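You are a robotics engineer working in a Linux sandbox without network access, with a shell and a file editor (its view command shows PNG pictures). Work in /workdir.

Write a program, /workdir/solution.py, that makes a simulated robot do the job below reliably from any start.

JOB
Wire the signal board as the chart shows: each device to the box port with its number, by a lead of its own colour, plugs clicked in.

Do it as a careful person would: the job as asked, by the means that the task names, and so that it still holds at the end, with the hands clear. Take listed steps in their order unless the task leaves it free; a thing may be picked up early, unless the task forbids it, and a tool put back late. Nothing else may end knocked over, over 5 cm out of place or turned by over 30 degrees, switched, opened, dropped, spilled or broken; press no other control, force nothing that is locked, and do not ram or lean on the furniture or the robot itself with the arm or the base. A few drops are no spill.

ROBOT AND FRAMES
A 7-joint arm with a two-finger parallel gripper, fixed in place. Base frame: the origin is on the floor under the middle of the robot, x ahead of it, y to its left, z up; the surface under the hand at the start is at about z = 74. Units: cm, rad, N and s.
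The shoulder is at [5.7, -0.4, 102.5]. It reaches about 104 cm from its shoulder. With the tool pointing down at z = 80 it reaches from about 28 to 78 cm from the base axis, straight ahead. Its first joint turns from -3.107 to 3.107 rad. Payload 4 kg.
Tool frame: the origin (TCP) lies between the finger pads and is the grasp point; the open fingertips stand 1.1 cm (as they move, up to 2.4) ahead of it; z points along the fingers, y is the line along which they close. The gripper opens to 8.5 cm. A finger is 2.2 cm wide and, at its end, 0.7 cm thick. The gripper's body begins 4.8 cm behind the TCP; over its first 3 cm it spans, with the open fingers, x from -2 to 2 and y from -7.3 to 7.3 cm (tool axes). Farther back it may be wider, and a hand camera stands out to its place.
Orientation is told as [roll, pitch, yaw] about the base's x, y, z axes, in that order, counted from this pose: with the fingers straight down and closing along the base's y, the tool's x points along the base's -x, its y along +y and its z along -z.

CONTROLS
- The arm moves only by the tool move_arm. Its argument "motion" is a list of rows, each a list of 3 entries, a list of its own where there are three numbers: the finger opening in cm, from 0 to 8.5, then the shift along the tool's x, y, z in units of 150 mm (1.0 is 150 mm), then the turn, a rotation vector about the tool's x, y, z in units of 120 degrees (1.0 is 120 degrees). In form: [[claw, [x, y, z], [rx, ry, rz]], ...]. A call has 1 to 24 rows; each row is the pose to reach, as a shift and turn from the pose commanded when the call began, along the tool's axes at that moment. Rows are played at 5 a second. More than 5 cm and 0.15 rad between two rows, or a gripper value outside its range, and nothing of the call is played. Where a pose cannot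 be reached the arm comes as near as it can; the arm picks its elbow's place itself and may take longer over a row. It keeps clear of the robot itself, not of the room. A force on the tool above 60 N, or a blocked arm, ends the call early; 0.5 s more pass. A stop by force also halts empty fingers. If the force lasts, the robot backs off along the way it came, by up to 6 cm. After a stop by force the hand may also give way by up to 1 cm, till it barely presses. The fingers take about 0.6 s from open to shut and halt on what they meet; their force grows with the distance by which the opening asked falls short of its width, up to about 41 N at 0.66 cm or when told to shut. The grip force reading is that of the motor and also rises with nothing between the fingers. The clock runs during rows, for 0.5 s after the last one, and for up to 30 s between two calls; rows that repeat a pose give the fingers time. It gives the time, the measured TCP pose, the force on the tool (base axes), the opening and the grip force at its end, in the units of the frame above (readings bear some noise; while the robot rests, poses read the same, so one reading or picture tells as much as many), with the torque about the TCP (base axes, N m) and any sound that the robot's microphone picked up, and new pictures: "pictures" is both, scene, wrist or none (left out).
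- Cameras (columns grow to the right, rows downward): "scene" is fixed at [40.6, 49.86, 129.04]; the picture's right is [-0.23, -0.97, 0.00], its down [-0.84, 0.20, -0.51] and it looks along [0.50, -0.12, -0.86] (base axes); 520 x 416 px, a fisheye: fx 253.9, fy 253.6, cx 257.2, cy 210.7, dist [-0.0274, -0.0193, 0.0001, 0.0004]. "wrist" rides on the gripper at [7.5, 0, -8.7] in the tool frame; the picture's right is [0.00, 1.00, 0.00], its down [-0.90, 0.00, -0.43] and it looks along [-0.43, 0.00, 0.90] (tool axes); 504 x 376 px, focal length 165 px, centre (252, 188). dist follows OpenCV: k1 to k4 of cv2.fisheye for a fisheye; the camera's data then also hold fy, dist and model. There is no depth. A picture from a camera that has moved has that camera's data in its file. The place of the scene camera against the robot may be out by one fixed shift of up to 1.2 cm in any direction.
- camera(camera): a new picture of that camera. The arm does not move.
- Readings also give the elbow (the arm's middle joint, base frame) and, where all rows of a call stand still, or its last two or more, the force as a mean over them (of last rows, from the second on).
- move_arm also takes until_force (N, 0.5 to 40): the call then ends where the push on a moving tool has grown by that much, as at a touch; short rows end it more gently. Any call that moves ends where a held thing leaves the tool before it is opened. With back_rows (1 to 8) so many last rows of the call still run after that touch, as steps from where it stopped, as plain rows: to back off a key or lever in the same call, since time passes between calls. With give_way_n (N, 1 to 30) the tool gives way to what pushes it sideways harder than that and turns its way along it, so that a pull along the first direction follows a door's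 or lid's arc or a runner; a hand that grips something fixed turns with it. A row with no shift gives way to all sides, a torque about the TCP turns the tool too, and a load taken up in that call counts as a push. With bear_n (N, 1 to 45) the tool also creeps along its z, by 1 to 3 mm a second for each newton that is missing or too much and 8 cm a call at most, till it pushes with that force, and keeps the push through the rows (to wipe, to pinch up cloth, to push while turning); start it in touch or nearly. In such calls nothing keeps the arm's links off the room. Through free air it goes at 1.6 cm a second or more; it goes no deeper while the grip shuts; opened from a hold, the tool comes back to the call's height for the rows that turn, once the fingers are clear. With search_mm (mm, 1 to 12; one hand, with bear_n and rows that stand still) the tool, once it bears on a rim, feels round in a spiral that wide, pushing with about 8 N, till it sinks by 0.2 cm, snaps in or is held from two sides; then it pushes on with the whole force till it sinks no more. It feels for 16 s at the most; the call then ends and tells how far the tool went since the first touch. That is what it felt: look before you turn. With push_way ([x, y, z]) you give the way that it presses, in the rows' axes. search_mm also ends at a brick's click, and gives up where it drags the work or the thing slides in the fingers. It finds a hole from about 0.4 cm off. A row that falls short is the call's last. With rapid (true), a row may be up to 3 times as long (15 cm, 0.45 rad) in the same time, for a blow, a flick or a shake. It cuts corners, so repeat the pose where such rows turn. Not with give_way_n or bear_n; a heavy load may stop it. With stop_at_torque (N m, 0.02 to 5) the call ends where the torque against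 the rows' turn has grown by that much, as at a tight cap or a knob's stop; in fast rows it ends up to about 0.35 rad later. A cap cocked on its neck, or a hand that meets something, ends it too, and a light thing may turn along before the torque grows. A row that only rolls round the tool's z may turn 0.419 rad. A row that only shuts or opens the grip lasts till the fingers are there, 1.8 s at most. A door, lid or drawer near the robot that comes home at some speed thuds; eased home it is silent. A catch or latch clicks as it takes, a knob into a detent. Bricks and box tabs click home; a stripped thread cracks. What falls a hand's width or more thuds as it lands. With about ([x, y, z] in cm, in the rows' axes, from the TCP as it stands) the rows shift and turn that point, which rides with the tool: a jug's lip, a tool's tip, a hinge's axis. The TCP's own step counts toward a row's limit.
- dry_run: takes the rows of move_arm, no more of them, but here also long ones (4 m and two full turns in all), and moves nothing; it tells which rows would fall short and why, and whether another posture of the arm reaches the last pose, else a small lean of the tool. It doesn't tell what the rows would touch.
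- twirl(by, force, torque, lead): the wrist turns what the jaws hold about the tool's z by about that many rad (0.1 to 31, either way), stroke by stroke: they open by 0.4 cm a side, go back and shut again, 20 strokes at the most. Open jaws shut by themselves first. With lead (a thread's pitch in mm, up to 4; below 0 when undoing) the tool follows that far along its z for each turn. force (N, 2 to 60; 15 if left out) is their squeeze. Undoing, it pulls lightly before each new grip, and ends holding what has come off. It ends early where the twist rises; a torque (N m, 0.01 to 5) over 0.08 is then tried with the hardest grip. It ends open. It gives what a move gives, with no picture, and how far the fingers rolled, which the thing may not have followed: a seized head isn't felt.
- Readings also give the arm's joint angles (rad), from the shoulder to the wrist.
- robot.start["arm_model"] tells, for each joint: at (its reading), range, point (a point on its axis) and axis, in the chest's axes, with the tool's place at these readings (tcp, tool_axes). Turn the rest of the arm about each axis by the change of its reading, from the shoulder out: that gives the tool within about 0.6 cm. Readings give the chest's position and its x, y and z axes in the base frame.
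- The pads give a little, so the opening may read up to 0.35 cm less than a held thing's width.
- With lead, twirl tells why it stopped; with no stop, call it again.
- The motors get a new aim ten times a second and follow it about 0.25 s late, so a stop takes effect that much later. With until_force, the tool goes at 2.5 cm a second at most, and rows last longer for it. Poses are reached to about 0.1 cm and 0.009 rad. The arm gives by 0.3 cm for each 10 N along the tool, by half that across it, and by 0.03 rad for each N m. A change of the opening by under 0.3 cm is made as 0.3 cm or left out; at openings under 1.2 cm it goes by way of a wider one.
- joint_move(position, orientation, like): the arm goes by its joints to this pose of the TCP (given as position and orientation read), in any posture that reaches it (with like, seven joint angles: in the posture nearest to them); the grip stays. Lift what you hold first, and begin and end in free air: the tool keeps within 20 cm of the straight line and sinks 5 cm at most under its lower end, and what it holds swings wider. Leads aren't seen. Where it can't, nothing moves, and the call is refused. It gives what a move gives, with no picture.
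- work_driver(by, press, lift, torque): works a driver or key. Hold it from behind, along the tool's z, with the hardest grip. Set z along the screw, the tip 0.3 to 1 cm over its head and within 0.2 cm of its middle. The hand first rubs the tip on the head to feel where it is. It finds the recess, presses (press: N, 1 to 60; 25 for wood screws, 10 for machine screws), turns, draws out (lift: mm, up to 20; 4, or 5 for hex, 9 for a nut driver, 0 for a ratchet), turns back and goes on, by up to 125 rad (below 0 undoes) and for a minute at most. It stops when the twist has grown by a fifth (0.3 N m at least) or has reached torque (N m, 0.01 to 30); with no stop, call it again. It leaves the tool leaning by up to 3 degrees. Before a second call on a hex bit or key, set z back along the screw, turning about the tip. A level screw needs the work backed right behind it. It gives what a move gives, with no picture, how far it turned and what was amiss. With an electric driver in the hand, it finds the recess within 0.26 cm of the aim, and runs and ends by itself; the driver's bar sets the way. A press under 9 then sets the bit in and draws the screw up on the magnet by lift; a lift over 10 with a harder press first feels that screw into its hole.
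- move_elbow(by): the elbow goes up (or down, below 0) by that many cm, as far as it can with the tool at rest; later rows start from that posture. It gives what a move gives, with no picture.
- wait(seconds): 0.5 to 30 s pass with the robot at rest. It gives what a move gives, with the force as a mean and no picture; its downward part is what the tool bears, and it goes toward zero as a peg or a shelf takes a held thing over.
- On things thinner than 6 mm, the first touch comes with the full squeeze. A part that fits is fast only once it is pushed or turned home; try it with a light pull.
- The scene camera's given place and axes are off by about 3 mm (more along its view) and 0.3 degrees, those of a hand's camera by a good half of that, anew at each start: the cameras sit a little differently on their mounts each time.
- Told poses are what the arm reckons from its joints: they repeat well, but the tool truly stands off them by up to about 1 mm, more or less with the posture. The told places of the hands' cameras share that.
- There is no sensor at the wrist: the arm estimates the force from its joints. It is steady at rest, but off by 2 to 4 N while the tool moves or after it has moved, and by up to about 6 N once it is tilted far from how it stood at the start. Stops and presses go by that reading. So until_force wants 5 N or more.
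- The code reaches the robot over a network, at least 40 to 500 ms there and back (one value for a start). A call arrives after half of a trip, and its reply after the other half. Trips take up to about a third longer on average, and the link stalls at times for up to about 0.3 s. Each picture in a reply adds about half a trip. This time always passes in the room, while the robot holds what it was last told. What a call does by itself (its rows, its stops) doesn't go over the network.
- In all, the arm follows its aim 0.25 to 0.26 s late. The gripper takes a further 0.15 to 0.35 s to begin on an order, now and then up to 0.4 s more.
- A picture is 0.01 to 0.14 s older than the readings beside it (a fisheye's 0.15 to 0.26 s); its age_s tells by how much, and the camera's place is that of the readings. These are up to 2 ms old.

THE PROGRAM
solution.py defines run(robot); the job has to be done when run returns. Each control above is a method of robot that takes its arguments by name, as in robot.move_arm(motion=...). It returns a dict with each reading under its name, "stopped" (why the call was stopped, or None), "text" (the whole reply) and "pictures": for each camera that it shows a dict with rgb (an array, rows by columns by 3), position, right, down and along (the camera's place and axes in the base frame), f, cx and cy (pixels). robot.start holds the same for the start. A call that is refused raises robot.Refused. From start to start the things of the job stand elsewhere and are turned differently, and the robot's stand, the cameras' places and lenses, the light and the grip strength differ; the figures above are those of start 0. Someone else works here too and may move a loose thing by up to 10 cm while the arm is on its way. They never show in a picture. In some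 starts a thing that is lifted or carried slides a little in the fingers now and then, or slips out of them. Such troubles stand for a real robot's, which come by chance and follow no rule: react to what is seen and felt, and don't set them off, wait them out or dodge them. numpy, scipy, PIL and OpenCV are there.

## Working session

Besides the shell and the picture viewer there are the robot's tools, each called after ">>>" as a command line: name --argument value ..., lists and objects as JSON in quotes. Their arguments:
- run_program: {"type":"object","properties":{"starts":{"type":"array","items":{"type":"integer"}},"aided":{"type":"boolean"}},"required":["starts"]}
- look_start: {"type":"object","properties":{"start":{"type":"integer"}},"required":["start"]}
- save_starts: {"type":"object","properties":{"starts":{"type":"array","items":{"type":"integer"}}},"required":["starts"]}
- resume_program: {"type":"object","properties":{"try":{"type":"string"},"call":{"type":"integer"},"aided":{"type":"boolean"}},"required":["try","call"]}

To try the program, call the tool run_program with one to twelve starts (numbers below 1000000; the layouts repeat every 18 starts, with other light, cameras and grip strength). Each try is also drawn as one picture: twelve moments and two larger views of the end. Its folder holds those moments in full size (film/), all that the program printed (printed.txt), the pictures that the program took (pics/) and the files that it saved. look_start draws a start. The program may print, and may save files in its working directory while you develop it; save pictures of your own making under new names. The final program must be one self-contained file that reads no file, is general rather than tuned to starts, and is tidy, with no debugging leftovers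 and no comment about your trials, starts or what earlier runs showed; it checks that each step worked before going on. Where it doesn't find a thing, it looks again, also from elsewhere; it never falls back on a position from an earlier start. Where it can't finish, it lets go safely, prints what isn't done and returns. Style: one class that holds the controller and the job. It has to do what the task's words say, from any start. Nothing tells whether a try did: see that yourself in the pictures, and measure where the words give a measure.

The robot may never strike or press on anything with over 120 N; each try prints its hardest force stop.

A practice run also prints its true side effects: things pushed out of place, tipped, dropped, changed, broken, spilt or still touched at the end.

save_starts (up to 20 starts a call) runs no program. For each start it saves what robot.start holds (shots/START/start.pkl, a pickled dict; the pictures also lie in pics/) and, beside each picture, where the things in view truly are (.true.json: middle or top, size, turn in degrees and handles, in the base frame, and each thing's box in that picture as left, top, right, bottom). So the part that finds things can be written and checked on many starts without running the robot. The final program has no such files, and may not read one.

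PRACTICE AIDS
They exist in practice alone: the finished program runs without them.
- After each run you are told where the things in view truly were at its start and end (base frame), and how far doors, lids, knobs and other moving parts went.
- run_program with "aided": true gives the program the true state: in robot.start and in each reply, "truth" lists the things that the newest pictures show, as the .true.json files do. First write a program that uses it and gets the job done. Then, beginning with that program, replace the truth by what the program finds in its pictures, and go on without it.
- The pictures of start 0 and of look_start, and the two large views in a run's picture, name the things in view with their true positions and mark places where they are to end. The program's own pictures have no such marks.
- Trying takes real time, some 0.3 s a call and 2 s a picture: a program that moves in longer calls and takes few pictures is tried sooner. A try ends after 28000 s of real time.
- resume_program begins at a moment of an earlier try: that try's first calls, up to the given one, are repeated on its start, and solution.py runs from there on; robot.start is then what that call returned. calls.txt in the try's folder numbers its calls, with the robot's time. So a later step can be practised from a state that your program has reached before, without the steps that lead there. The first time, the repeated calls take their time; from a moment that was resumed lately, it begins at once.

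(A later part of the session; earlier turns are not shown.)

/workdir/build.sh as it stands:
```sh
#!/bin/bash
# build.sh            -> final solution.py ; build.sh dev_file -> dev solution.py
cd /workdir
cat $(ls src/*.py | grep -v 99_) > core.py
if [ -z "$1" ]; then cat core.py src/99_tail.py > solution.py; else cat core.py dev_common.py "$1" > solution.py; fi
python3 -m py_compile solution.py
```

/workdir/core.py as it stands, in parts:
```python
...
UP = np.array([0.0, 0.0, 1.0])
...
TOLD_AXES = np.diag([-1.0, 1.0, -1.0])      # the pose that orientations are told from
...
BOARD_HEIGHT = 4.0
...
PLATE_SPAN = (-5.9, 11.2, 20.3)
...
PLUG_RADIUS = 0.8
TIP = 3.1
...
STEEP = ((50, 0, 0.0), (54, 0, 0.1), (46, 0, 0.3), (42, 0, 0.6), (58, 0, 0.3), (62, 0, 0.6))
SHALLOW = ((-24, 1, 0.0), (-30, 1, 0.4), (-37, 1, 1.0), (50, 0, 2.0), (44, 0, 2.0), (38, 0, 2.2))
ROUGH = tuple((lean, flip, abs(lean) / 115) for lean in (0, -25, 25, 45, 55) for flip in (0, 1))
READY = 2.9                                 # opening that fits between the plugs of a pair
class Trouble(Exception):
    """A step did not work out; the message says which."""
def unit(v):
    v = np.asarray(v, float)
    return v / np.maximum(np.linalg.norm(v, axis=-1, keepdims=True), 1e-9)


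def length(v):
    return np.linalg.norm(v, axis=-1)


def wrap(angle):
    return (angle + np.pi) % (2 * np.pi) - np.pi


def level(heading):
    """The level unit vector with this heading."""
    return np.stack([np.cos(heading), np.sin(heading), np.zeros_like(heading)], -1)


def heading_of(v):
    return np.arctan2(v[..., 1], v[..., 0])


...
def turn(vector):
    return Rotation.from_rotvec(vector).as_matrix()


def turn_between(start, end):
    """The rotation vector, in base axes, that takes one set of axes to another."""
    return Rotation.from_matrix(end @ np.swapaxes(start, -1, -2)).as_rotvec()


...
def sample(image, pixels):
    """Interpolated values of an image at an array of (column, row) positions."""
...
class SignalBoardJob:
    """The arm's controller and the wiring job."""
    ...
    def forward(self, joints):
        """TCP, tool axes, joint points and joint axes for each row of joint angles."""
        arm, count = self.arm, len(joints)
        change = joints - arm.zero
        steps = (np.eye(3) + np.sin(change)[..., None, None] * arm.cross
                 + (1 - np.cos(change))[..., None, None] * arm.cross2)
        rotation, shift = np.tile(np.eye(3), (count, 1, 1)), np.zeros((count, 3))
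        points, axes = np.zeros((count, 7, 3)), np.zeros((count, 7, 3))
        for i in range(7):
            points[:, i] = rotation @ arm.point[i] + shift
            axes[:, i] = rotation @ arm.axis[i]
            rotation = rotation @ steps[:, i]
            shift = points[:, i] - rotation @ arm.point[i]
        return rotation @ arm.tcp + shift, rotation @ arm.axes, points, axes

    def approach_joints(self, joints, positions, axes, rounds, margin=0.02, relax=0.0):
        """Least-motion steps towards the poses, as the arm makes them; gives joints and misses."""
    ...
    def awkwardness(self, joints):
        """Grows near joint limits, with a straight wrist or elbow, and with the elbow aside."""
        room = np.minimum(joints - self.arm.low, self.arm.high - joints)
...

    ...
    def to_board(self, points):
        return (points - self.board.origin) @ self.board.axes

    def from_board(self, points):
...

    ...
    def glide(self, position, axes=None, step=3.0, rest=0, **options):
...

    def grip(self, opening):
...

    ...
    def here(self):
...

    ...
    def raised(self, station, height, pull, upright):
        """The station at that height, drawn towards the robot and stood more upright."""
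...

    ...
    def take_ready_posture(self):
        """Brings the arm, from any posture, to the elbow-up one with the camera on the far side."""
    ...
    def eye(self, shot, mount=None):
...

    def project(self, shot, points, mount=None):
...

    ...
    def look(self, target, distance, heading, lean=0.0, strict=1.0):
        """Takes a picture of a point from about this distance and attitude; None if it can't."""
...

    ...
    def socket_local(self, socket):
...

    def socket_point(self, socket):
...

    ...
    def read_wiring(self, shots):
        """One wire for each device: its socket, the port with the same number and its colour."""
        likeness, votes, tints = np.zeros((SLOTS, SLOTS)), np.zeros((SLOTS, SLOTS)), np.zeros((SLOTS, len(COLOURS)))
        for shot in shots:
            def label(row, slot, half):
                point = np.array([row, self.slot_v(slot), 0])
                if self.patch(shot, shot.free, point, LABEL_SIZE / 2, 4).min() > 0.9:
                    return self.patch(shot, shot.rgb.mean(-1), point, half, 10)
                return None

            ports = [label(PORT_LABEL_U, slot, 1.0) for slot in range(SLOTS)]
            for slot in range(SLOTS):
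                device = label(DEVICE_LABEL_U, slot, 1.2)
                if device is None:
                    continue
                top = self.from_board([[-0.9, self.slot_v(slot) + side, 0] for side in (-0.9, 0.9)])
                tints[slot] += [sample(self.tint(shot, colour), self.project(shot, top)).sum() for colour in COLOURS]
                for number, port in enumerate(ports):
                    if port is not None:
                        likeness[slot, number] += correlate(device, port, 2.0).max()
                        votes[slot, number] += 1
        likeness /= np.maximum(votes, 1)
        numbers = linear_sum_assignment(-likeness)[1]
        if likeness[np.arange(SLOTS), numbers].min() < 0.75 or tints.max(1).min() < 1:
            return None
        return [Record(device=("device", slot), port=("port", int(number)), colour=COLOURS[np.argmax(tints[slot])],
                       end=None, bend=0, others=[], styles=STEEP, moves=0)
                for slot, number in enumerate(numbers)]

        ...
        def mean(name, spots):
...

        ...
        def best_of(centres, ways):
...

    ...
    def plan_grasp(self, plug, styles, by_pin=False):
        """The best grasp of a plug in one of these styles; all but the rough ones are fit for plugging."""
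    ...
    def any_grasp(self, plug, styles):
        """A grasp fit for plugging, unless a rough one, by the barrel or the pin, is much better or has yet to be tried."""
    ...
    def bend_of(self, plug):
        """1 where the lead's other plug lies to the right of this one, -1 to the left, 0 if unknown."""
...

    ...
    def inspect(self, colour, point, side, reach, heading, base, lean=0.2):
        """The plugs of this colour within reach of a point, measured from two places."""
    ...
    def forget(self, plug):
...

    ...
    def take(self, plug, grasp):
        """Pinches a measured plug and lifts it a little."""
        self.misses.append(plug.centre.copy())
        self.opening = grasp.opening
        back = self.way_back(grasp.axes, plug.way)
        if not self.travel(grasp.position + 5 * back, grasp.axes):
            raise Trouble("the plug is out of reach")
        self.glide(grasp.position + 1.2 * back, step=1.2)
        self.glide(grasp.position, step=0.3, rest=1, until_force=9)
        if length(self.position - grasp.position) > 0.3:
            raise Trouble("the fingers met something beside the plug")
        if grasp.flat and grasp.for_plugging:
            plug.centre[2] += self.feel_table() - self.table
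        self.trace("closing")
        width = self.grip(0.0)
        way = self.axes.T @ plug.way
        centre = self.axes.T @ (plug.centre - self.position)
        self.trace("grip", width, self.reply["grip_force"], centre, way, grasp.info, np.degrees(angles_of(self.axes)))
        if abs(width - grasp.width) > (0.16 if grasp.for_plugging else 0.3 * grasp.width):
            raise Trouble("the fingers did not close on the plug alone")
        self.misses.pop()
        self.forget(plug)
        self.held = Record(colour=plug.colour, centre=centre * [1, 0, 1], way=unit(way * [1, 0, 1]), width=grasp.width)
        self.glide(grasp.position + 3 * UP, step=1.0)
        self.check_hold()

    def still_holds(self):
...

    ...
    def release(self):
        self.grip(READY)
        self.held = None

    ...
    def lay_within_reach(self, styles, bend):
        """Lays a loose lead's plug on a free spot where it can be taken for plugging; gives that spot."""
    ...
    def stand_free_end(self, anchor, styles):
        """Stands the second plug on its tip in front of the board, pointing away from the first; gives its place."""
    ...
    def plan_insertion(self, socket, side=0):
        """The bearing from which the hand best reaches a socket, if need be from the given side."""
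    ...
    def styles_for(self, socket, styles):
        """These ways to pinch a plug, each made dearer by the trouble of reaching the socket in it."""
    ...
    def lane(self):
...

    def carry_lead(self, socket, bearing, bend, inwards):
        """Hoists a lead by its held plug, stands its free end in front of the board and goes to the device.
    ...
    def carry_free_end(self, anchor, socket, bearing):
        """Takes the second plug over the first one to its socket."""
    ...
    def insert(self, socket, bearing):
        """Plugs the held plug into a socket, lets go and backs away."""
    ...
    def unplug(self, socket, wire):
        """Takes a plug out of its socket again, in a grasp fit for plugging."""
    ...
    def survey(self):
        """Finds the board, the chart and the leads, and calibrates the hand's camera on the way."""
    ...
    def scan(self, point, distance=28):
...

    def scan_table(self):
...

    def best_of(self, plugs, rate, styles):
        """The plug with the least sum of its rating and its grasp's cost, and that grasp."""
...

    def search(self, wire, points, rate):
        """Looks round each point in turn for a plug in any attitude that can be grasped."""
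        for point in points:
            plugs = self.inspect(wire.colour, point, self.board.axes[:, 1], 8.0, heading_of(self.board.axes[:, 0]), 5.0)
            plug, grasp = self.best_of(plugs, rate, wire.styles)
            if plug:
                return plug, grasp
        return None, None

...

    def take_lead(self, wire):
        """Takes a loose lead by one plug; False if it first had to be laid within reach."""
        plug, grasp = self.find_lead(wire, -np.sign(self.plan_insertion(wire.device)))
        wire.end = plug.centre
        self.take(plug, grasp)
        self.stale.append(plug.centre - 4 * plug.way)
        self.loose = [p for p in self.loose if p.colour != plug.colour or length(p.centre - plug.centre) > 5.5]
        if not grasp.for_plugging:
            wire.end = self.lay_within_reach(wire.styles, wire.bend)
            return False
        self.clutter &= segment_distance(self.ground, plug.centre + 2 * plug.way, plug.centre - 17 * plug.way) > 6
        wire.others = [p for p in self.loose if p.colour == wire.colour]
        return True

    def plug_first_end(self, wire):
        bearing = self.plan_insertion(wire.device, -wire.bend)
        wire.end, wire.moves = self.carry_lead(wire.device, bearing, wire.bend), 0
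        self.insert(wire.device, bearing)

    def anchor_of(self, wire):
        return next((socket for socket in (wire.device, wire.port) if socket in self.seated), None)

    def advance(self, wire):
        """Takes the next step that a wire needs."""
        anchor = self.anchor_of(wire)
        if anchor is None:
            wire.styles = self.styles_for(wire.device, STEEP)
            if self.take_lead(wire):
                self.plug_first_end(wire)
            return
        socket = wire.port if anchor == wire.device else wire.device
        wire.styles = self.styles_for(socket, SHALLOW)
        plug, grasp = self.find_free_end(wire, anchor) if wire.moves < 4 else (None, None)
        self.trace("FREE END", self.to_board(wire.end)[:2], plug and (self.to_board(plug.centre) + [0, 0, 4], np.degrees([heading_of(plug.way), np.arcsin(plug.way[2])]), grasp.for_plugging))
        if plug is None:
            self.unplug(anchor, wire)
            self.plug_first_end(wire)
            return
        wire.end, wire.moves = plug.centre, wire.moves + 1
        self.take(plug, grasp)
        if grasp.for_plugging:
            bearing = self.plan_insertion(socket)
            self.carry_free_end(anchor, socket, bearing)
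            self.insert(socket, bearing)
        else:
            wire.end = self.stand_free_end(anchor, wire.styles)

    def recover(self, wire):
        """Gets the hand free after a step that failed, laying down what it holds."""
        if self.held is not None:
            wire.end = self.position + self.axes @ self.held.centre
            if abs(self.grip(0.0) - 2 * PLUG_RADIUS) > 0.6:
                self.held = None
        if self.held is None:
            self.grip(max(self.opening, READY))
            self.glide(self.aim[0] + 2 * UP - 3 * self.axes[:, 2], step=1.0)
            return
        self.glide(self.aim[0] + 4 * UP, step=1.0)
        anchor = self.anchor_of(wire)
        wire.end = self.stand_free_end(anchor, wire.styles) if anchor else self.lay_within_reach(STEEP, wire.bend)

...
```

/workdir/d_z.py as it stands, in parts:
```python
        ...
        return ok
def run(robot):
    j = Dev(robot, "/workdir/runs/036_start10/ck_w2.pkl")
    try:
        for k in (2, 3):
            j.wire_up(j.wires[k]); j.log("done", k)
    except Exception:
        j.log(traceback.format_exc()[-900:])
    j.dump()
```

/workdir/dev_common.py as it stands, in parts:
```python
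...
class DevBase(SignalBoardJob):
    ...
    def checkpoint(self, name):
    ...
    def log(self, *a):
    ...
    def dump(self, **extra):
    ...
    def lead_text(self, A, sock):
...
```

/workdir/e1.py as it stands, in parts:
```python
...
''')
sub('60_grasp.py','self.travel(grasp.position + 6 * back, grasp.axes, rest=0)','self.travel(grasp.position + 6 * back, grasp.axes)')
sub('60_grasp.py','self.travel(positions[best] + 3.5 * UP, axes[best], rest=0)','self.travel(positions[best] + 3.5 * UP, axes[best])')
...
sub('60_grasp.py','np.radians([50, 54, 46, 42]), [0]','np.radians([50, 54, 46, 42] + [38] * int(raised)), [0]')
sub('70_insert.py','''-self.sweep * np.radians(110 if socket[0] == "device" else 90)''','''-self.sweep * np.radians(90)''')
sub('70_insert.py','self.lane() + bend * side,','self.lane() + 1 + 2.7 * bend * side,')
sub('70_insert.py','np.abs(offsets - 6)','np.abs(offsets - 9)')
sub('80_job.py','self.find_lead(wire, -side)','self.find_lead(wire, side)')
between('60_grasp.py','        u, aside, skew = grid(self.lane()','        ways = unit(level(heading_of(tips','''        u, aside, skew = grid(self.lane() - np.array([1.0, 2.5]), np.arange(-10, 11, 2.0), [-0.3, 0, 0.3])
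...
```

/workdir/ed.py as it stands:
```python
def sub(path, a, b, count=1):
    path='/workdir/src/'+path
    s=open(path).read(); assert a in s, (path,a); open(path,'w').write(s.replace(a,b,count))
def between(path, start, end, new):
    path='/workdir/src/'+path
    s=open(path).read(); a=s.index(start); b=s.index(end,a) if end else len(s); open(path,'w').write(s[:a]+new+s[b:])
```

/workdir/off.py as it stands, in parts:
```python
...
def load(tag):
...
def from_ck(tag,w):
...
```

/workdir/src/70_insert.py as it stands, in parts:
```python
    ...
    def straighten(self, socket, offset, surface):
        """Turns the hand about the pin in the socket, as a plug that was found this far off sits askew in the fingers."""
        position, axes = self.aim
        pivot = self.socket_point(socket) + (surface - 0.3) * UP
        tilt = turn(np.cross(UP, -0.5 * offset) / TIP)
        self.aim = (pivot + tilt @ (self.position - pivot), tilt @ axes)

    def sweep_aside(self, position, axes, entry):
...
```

```bash
cd /workdir; python3 - <<'E'
from ed import *
sub('40_board.py',"end=None, bend=0, others=[], styles=STEEP, moves=0)","end=None, bend=0, inwards=0.0, others=[], styles=STEEP, moves=0, steps=0)")
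between('80_job.py','    def search(self, wire, points, rate):','    def take_lead(', '''    def search(self, wire, points, rate, lean=0.2):
        """Looks round each point in turn for a plug in any attitude that can be grasped."""
        for point in points:
            plugs = self.inspect(wire.colour, point, self.board.axes[:, 1], 8.0, heading_of(self.board.axes[:, 0]), 5.0, lean)
            plug, grasp = self.best_of(plugs, rate, wire.styles)
            if plug:
                return plug, grasp
        return None, None

    def surroundings(self, point):
        """Points on the table that cover the area round this one, nearest first."""
        u, v, _ = self.to_board(point)
        places = [(np.clip(u + a, self.lane(), 18), v + b, 1 - BOARD_HEIGHT) for a in (0, -11, 11) for b in (0, -11, 11)]
        places = sorted(set(places), key=lambda place: np.hypot(place[0] - u, place[1] - v))
        return list(self.from_board(places))

    def find_lead(self, wire, bend):
        """A measured plug of a loose lead of the wire's colour, and a grasp for it.

        Leads on the side where the board is finished go first, while few leads arch in the way.
        """
        free_ends = [other.end for other in self.wires if other.colour == wire.colour and len(self.seated_of(other)) == 1]

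        def rate(plug):
            u, v, _ = self.to_board(plug.centre)
            if any(length(plug.centre - end) < 2.5 for end in free_ends):
                return np.inf
            return u / 3 - 9 * self.sweep * np.sign(v) - 2.5 * bend * self.bend_of(plug)

        if wire.end is not None:
            point, wire.end = wire.end, None
            plug, grasp = self.search(wire, self.surroundings(point), lambda p: length(p.centre - point) / 2)
            if plug:
                wire.bend = self.bend_of(plug) or wire.bend * (length(plug.centre - point) < 2.5)
                return plug, grasp
        while self.stale:
            self.scan(self.stale.pop())
        scanned = False
        for _ in range(4):
            rough, grasp = self.best_of([p for p in self.loose if p.colour == wire.colour], rate, wire.styles)
            if rough:
                self.trace("chosen", rough.colour, self.to_board(rough.centre), np.degrees(heading_of(rough.way)), grasp.for_plugging, self.bend_of(rough))
                heading = heading_of(rough.centre)
                heading += 0.5 * wrap(heading_of(rough.way) - heading) * grasp.for_plugging
                plugs = self.inspect(wire.colour, rough.centre, unit(np.cross(UP, rough.way)), 2.0, heading, 3.5)
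                plug, grasp = self.best_of(plugs, lambda p: 3 * length(p.centre - rough.centre), wire.styles)
                if plug is None:
                    self.forget(rough)
                    self.scan(rough.centre)
            elif scanned:
                places = [(u, v, 1 - BOARD_HEIGHT) for u in (self.lane() + 2, 2, 13) for v in (-22, -11, 0, 11, 22)]
                plug, grasp = self.search(wire, self.from_board(places), rate)
            else:
                self.scan_table()
                plug, scanned = None, True
            if plug:
                wire.bend = self.bend_of(plug)
                return plug, grasp
        raise Trouble("no %s lead could be found" % wire.colour)

    def hangs_over_edge(self, point):
        """Whether a lead was last seen crossing the table's front edge near this point."""
        local = self.to_board(self.ground)
        strip = (np.abs(local[..., 0] - self.edge - 0.3) < 0.5) & (np.abs(local[..., 1] - self.to_board(point)[1]) < 10)
        return self.clutter[strip].sum() >= 3

    def find_free_end(self, wire, anchor):
        """The measured second plug of a lead that has one end in the anchor socket, and a grasp for it."""
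        base = self.socket_point(anchor)

        def rate(plug):
            known = any(length(plug.centre - other.centre) < 1.2 and plug.way @ other.way > 0.9 for other in wire.others)
            if known or length(plug.centre - base) > 28:
                return np.inf
            return length(plug.centre - wire.end) / 4 + 6 * abs(self.bend_of(plug))

        points = [point for point in self.surroundings(wire.end) if length(point - base) < 24]
        front = self.from_board([PLATE_SPAN[0] - 0.6, self.to_board(wire.end)[1], 2.5 - BOARD_HEIGHT])
        for places, lean in ((points[:1], 0.2), ([front], 0.7), (points[1:], 0.2)):
            plug, grasp = self.search(wire, places, rate, lean)
            if plug:
                return plug, grasp
        wire.inwards = np.clip(wire.inwards + (2.7 if self.hangs_over_edge(wire.end) else -1.5), -2.0, 3.5)
        return None, None

''')
between('80_job.py','    def plug_first_end(self, wire):',None,'''    def plug_first_end(self, wire):
        bearing = self.plan_insertion(wire.device, -wire.bend)
        wire.end, wire.moves = self.carry_lead(wire.device, bearing, wire.bend, wire.inwards), 0
        self.insert(wire.device, bearing)

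    def seated_of(self, wire):
        return [socket for socket in (wire.device, wire.port) if socket in self.seated]

    def advance(self, wire):
        """Takes the next step that a wire needs."""
        if not self.seated_of(wire):
            wire.styles = self.styles_for(wire.device, STEEP)
            if self.take_lead(wire):
                self.plug_first_end(wire)
            return
        anchor, = self.seated_of(wire)
        socket = wire.port if anchor == wire.device else wire.device
        wire.styles = self.styles_for(socket, SHALLOW)
        plug, grasp = self.find_free_end(wire, anchor) if wire.moves < 4 else (None, None)
        self.trace("FREE END", self.to_board(wire.end)[:2], plug and (self.to_board(plug.centre) + [0, 0, 4], np.degrees([heading_of(plug.way), np.arcsin(plug.way[2])]), grasp.for_plugging))
        if plug is None:
            self.unplug(anchor, wire)
            self.plug_first_end(wire)
            return
        wire.end, wire.moves = plug.centre, wire.moves + 1
        self.take(plug, grasp)
        if grasp.for_plugging:
            bearing = self.plan_insertion(socket)
            self.carry_free_end(anchor, socket, bearing)
            self.insert(socket, bearing)
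        else:
            wire.end = self.stand_free_end(anchor, wire.styles)

    def let_go(self):
        """Lowers the held plug onto what is under it and opens the fingers; gives its place."""
        tip = self.position + self.axes @ (self.held.centre + TIP * self.held.way)
        self.glide(self.position - max(tip[2] - self.table - PLUG_RADIUS, 0) * UP, step=0.4, until_force=7)
        place = self.position + self.axes @ self.held.centre
        self.release()
        self.glide(self.aim[0] + 2 * UP - 3 * self.axes[:, 2], step=1.0)
        return place

    def recover(self, wire):
        """Gets the hand free after a step that failed, laying down what it holds."""
        if self.held is not None:
            wire.end = self.position + self.axes @ self.held.centre
            self.grip(0.0)
            if self.still_holds():
                self.glide(self.aim[0] + 4 * UP, step=1.0)
                try:
                    anchors = self.seated_of(wire)
                    wire.end = self.stand_free_end(anchors[0], wire.styles) if anchors else self.lay_within_reach(STEEP, wire.bend)
                except Trouble:
                    wire.end = self.let_go()
                return
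        self.release()
        self.glide(self.aim[0] + 2 * UP - 3 * self.axes[:, 2], step=1.0)
        if self.awkwardness(self.joints) > 2.5:
            self.take_ready_posture()

    def is_empty(self, shot, socket):
        """Whether a picture from nearly above shows the socket's dark hole."""
        point = self.socket_point(socket)
        sight = self.eye(shot)[0] - point
        pixels = self.project(shot, point + 0.2 * level(np.arange(6) * np.pi / 3))
        if length(sight[:2]) > 0.45 * sight[2] or sample(shot.free, pixels).min() < 0.9:
            return False
        light = np.percentile(shot.rgb.max(-1)[shot.free > 0], 80)
        return np.ptp(sample(shot.rgb / self.white, pixels), axis=1).mean() < 0.1 * light

    def check_sockets(self, known):
        """Looks whether a plug has been pulled out; the known loose plugs are not that one."""
        self.popped = False
        places = [self.socket_local(socket)[1] for socket in self.seated] or [0.0]
        for v in np.linspace(min(places) - 2, max(places) + 2, 2 + int(np.ptp(places) / 9))[::self.sweep]:
            shot = self.look(self.from_board([6.5, v, 0]), 29, heading_of(self.board.axes[:, 0]), 0.1)
            for wire in self.wires if shot else []:
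                for socket in self.seated_of(wire):
                    if self.is_empty(shot, socket):
                        self.trace("EMPTY", socket)
                        self.seated.remove(socket)
                        wire.end, wire.moves = self.socket_point(socket), 0
                        wire.others = [plug for plug in known if plug.colour == wire.colour]

    def next_wire(self, last):
        """The wire to work on: the last one while it is under way, else the first that is not done."""
        waiting = [wire for wire in self.wires if len(self.seated_of(wire)) < 2 and wire.steps < 14]
        if any(wire is last for wire in waiting) and self.seated_of(last):
            return last
        return min(waiting, key=lambda wire: wire.steps // 8, default=None)

    def work(self):
        """Takes step after step till every wire is done and seen to be so, or has used up its steps."""
        wire = self.next_wire(None)
        while wire:
            known = list(self.loose)
            wire.steps += 1
            try:
                self.advance(wire)
            except Trouble as trouble:
                self.trace("TROUBLE", trouble)
                self.recover(wire)
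            for _ in range(3):
                if self.popped or self.next_wire(wire) is None:
                    self.check_sockets(known)
                if not self.popped:
                    break
            wire = self.next_wire(wire)

    def run(self):
        try:
            self.survey()
            self.work()
        except Trouble as trouble:
            print("Stopped:", trouble)
        try:
            if self.held is not None:
                self.let_go()
            self.glide(self.raised(self.here(), 32, 0, 0)[:3])
        except Trouble as trouble:
            print("The hand could not be taken clear:", trouble)
        undone = [wire.port[1] + 1 for wire in self.wires if len(self.seated_of(wire)) < 2]
        if not self.wires:
            print("Not done: no device is wired.")
        elif undone:
            print("Not done: the leads to ports", ", ".join(map(str, sorted(undone))))
        else:
            print("Every device is wired to its port.")
''')
sub('60_grasp.py','''        self.misses.append(plug.centre.copy())
        self.opening = grasp.opening
''','''        if self.popped:
            raise Trouble("a plug was heard to come out")
        self.misses.append(plug.centre.copy())
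        self.opening = grasp.opening
''')
sub('60_grasp.py',"        self.grip(READY)\n        self.held = None","        self.grip(max(self.opening, READY))\n        self.held = None")
open('src/99_tail.py','w').write('''

def run(robot):
    SignalBoardJob(robot).run()
''')
E
cat > d_a.py <<'E'
class Dev(DevBase):
    LIMIT = 2600
    def trace(self, *a):
        if a[0] == "FREE END" and self.robot.last.get("truth") is not None:
            a = a + ("|", self.lead_text(self.socket_point(self.wire.device) + 2.1 * UP, self.wire.device), "bend", self.wire.bend)
        super().trace(*a)
    def check_sockets(self, known):
        super().check_sockets(known); self.trace("looked")
    def work(self):
        self.log("survey", self.board.origin, len(self.loose)); super().work()
    def advance(self, wire):
        self.wire = wire
        if wire.steps == 1:
            wire.steps = 0; self.checkpoint("w%d" % [w is wire for w in self.wires].index(True)); wire.steps = 1
        if wire.steps > 9 or self.reply["time"] > self.LIMIT: raise SystemExit
        super().advance(wire)
def run(robot):
    j = Dev(robot)
    try:
        j.run(); j.log("END", len(j.seated))
    except SystemExit: j.log("STOPPED")
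    except Exception:
        j.log(traceback.format_exc()[-900:])
    j.dump()
E
./build.sh d_a.py; grep -n "anchor_of\|is_done\|wire_up" src/*; python3 -m pyflakes core.py 2>/dev/null | head
```

```text
(no output)
```

```bash
cd /workdir; python3 -c "import pyflakes" ; cat > t_smoke.py <<'E'
# runs rare paths against a robot that only follows its rows
from off import *
class Dummy:
    class Refused(Exception): pass
    def __init__(s,j,shot): s.j=j; s.shot=shot; s.t=0; s.width=1.55; s.snap=False
    def reply(s,p,a,q,op):
        s.t+=1
        return dict(position=p,orientation=Rotation.from_matrix(a@TOLD_AXES).as_euler('xyz'),stopped=None,text='',time=s.t,ft_force=[0,0,0],grip_width=op if op>1 else s.width,grip_force=40,heard='snap' if s.snap else None,**{'joint angles':q})
    def move_arm(s,motion,**o):
        j=s.j; p0,a0=j.aim; q=j.joints[None]; last=(np.zeros(3),np.zeros(3))
        assert len(motion)<=24
        for op,d,r in motion:
            d=np.array(d)*15; r=np.array(r)*np.radians(120)
            assert length(d-last[0])<=5.001 and length(turn_between(turn(last[1]),turn(r)))<=0.1501,(d,r,last); last=(d,r)
            p,a=p0+a0@d,a0@turn(r); q=j.approach_joints(q,p[None],a[None],4)[0]
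        return s.reply(p,a,q[0],op)
    def same(s,**k): return s.reply(s.j.position,s.j.axes,s.j.joints,s.j.opening)
    wait=move_elbow=same
    def joint_move(s,position,orientation,like): return s.reply(np.array(position),Rotation.from_euler('xyz',orientation).as_matrix()@TOLD_AXES,like,s.j.opening)
    def camera(s,camera): return dict(s.same(),pictures=dict(wrist=dict(rgb=s.shot.rgb,f=s.shot.f,cx=252,cy=188)))
_,shots,D=load('036_start2')
j=from_ck('036_start2',3); j.thicket=Record(sockets=set(),depth=None); j.robot=Dummy(j,shots[30])
for w in j.wires: w.inwards=0.0; w.steps=0
j.trace=lambda *a: print('   ',*[str(x)[:50] for x in a])
w=j.wires[3]
def T(name,f):
    t=time.time()
    try: r=f()
    except Trouble as e: r='Trouble %s'%e
    print(name,str(r)[:100],'%.1fs'%(time.time()-t))
p=[p for p in j.loose if p.colour==w.colour][0]
T('grasp',lambda:j.any_grasp(p,STEEP).info)
T('pin',lambda:j.plan_grasp(p,ROUGH,True).info)
j.feel_table=lambda:j.table
T('take',lambda:j.take(p,j.any_grasp(p,STEEP)))
j.robot.snap=True
T('first',lambda:j.plug_first_end(w)); print(j.seated)
j.robot.snap=False
T('free',lambda:j.find_free_end(w,w.device))
T('unplug',lambda:j.unplug(w.device,w))
T('first',lambda:j.plug_first_end(w))
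T('recover',lambda:j.recover(w)); print(j.held)
T('take',lambda:j.take(p,j.any_grasp(p,STEEP)))
T('letgo',lambda:j.let_go())
T('check',lambda:j.check_sockets([]))
j.loose=[]; w.end=None
T('find',lambda:j.find_lead(w,1))
T('ready',lambda:j.take_ready_posture())
E
python3 t_smoke.py 2>&1 | tail -60
```

```text
grasp [46.    0.    0.    0.62 -0.1   2.9   0.53] 0.1s
pin [0.   0.   0.   0.62 3.35 1.3  3.22] 0.0s
    closing
    grip 1.55 40 [-0.6  -0.    2.03] [0.69 0.   0.72] [46.    0.    0.    0.62 -0.1   2.9   0.53] [90. 46. -0.]
take None 0.2s
    insertion ('device', 2) 140.0 3.452630076730569
    hanging
    PECKS ('device', 2) -0.6 [-1.0] [0. 0.]
    PUSH True -1.63/0 [0. 0.] [0. 0.]
first None 0.3s
{('device', 0), ('device', 3), ('port', 2), ('device', 2), ('port', 1), ('device', 1), ('port', 0)}
free (None, None) 6.0s
    insertion ('device', 2) 145.0 4.005089946892516
    closing
    grip 1.55 40 [-0.4   0.    1.85] [0.64 0.   0.76] 0 [145.   -40.11   0.  ]
unplug None 0.3s
    insertion ('device', 2) 145.0 4.005089946892502
    hanging
    PECKS ('device', 2) -0.6 [-1.0] [0. 0.]
    PUSH False -1.63/0 -2.33/0 [0. 0.] [0. 0.]
    PECKS ('device', 2) -0.6 [-1.0] [0. 0.]
    PUSH False -1.63/0 -2.33/0 [0. 0.] [0. 0.]
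first Trouble the plug did not click in 0.3s
    set down [ 0.1 36.  -3.2] 59.99999999999999 0.0 4.355901722224196
recover None 0.5s
None
    closing
    grip 1.55 40 [0.   0.   1.78] [-0.83 -0.56  0.  ] [ 0.   34.    0.    0.62  0.    2.9   3.71] [-56.  -0.   0.]
take None 0.5s
letgo [ 53.44 -23.71  74.82] 0.0s
    EMPTY ('device', 1)
    EMPTY ('device', 3)
    EMPTY ('port', 1)
    EMPTY ('port', 2)
    EMPTY ('port', 0)
    EMPTY ('device', 0)
check None 0.4s
    chosen yellow [13.12 15.28 -3.2 ] -19.999999999999993 False 1.0
    chosen yellow [20.72  2.28 -3.2 ] -100.0 False 1.0
    chosen yellow [ 11.91 -33.12  -3.2 ] -130.0 True 0
    chosen yellow [-12.81 -36.96  -3.2 ] 20.0 True 0
find Trouble no yellow lead could be found 8.1s
ready None 0.0sTraceback (most recent call last):
  File "<string>", line 1, in <module>
    import pyflakes
ModuleNotFoundError: No module named 'pyflakes'
```

```bash
cd /workdir; python3 - <<'E'
from ed import *
sub('70_insert.py','''        position, axes = self.aim
        pivot = self.socket_point(socket) + (surface - 0.3) * UP
        tilt = turn(np.cross(UP, -0.5 * offset) / TIP)
        self.aim = (pivot + tilt @ (self.position - pivot), tilt @ axes)
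''','''        if length(offset) > 0.2:
            position, axes = self.aim
            pivot = self.socket_point(socket) + (surface - 0.3) * UP
            tilt = turn(np.cross(UP, -0.5 * offset) / TIP)
            self.glide(pivot + tilt @ (position - pivot), tilt @ axes, step=0.3)
''')
E
./build.sh d_a.py; python3 t_smoke.py 2>&1 | tail -3
```

```text
    chosen yellow [-12.81 -36.96  -3.2 ] 20.0 True 0
find Trouble no yellow lead could be found 8.1s
ready None 0.0s
```

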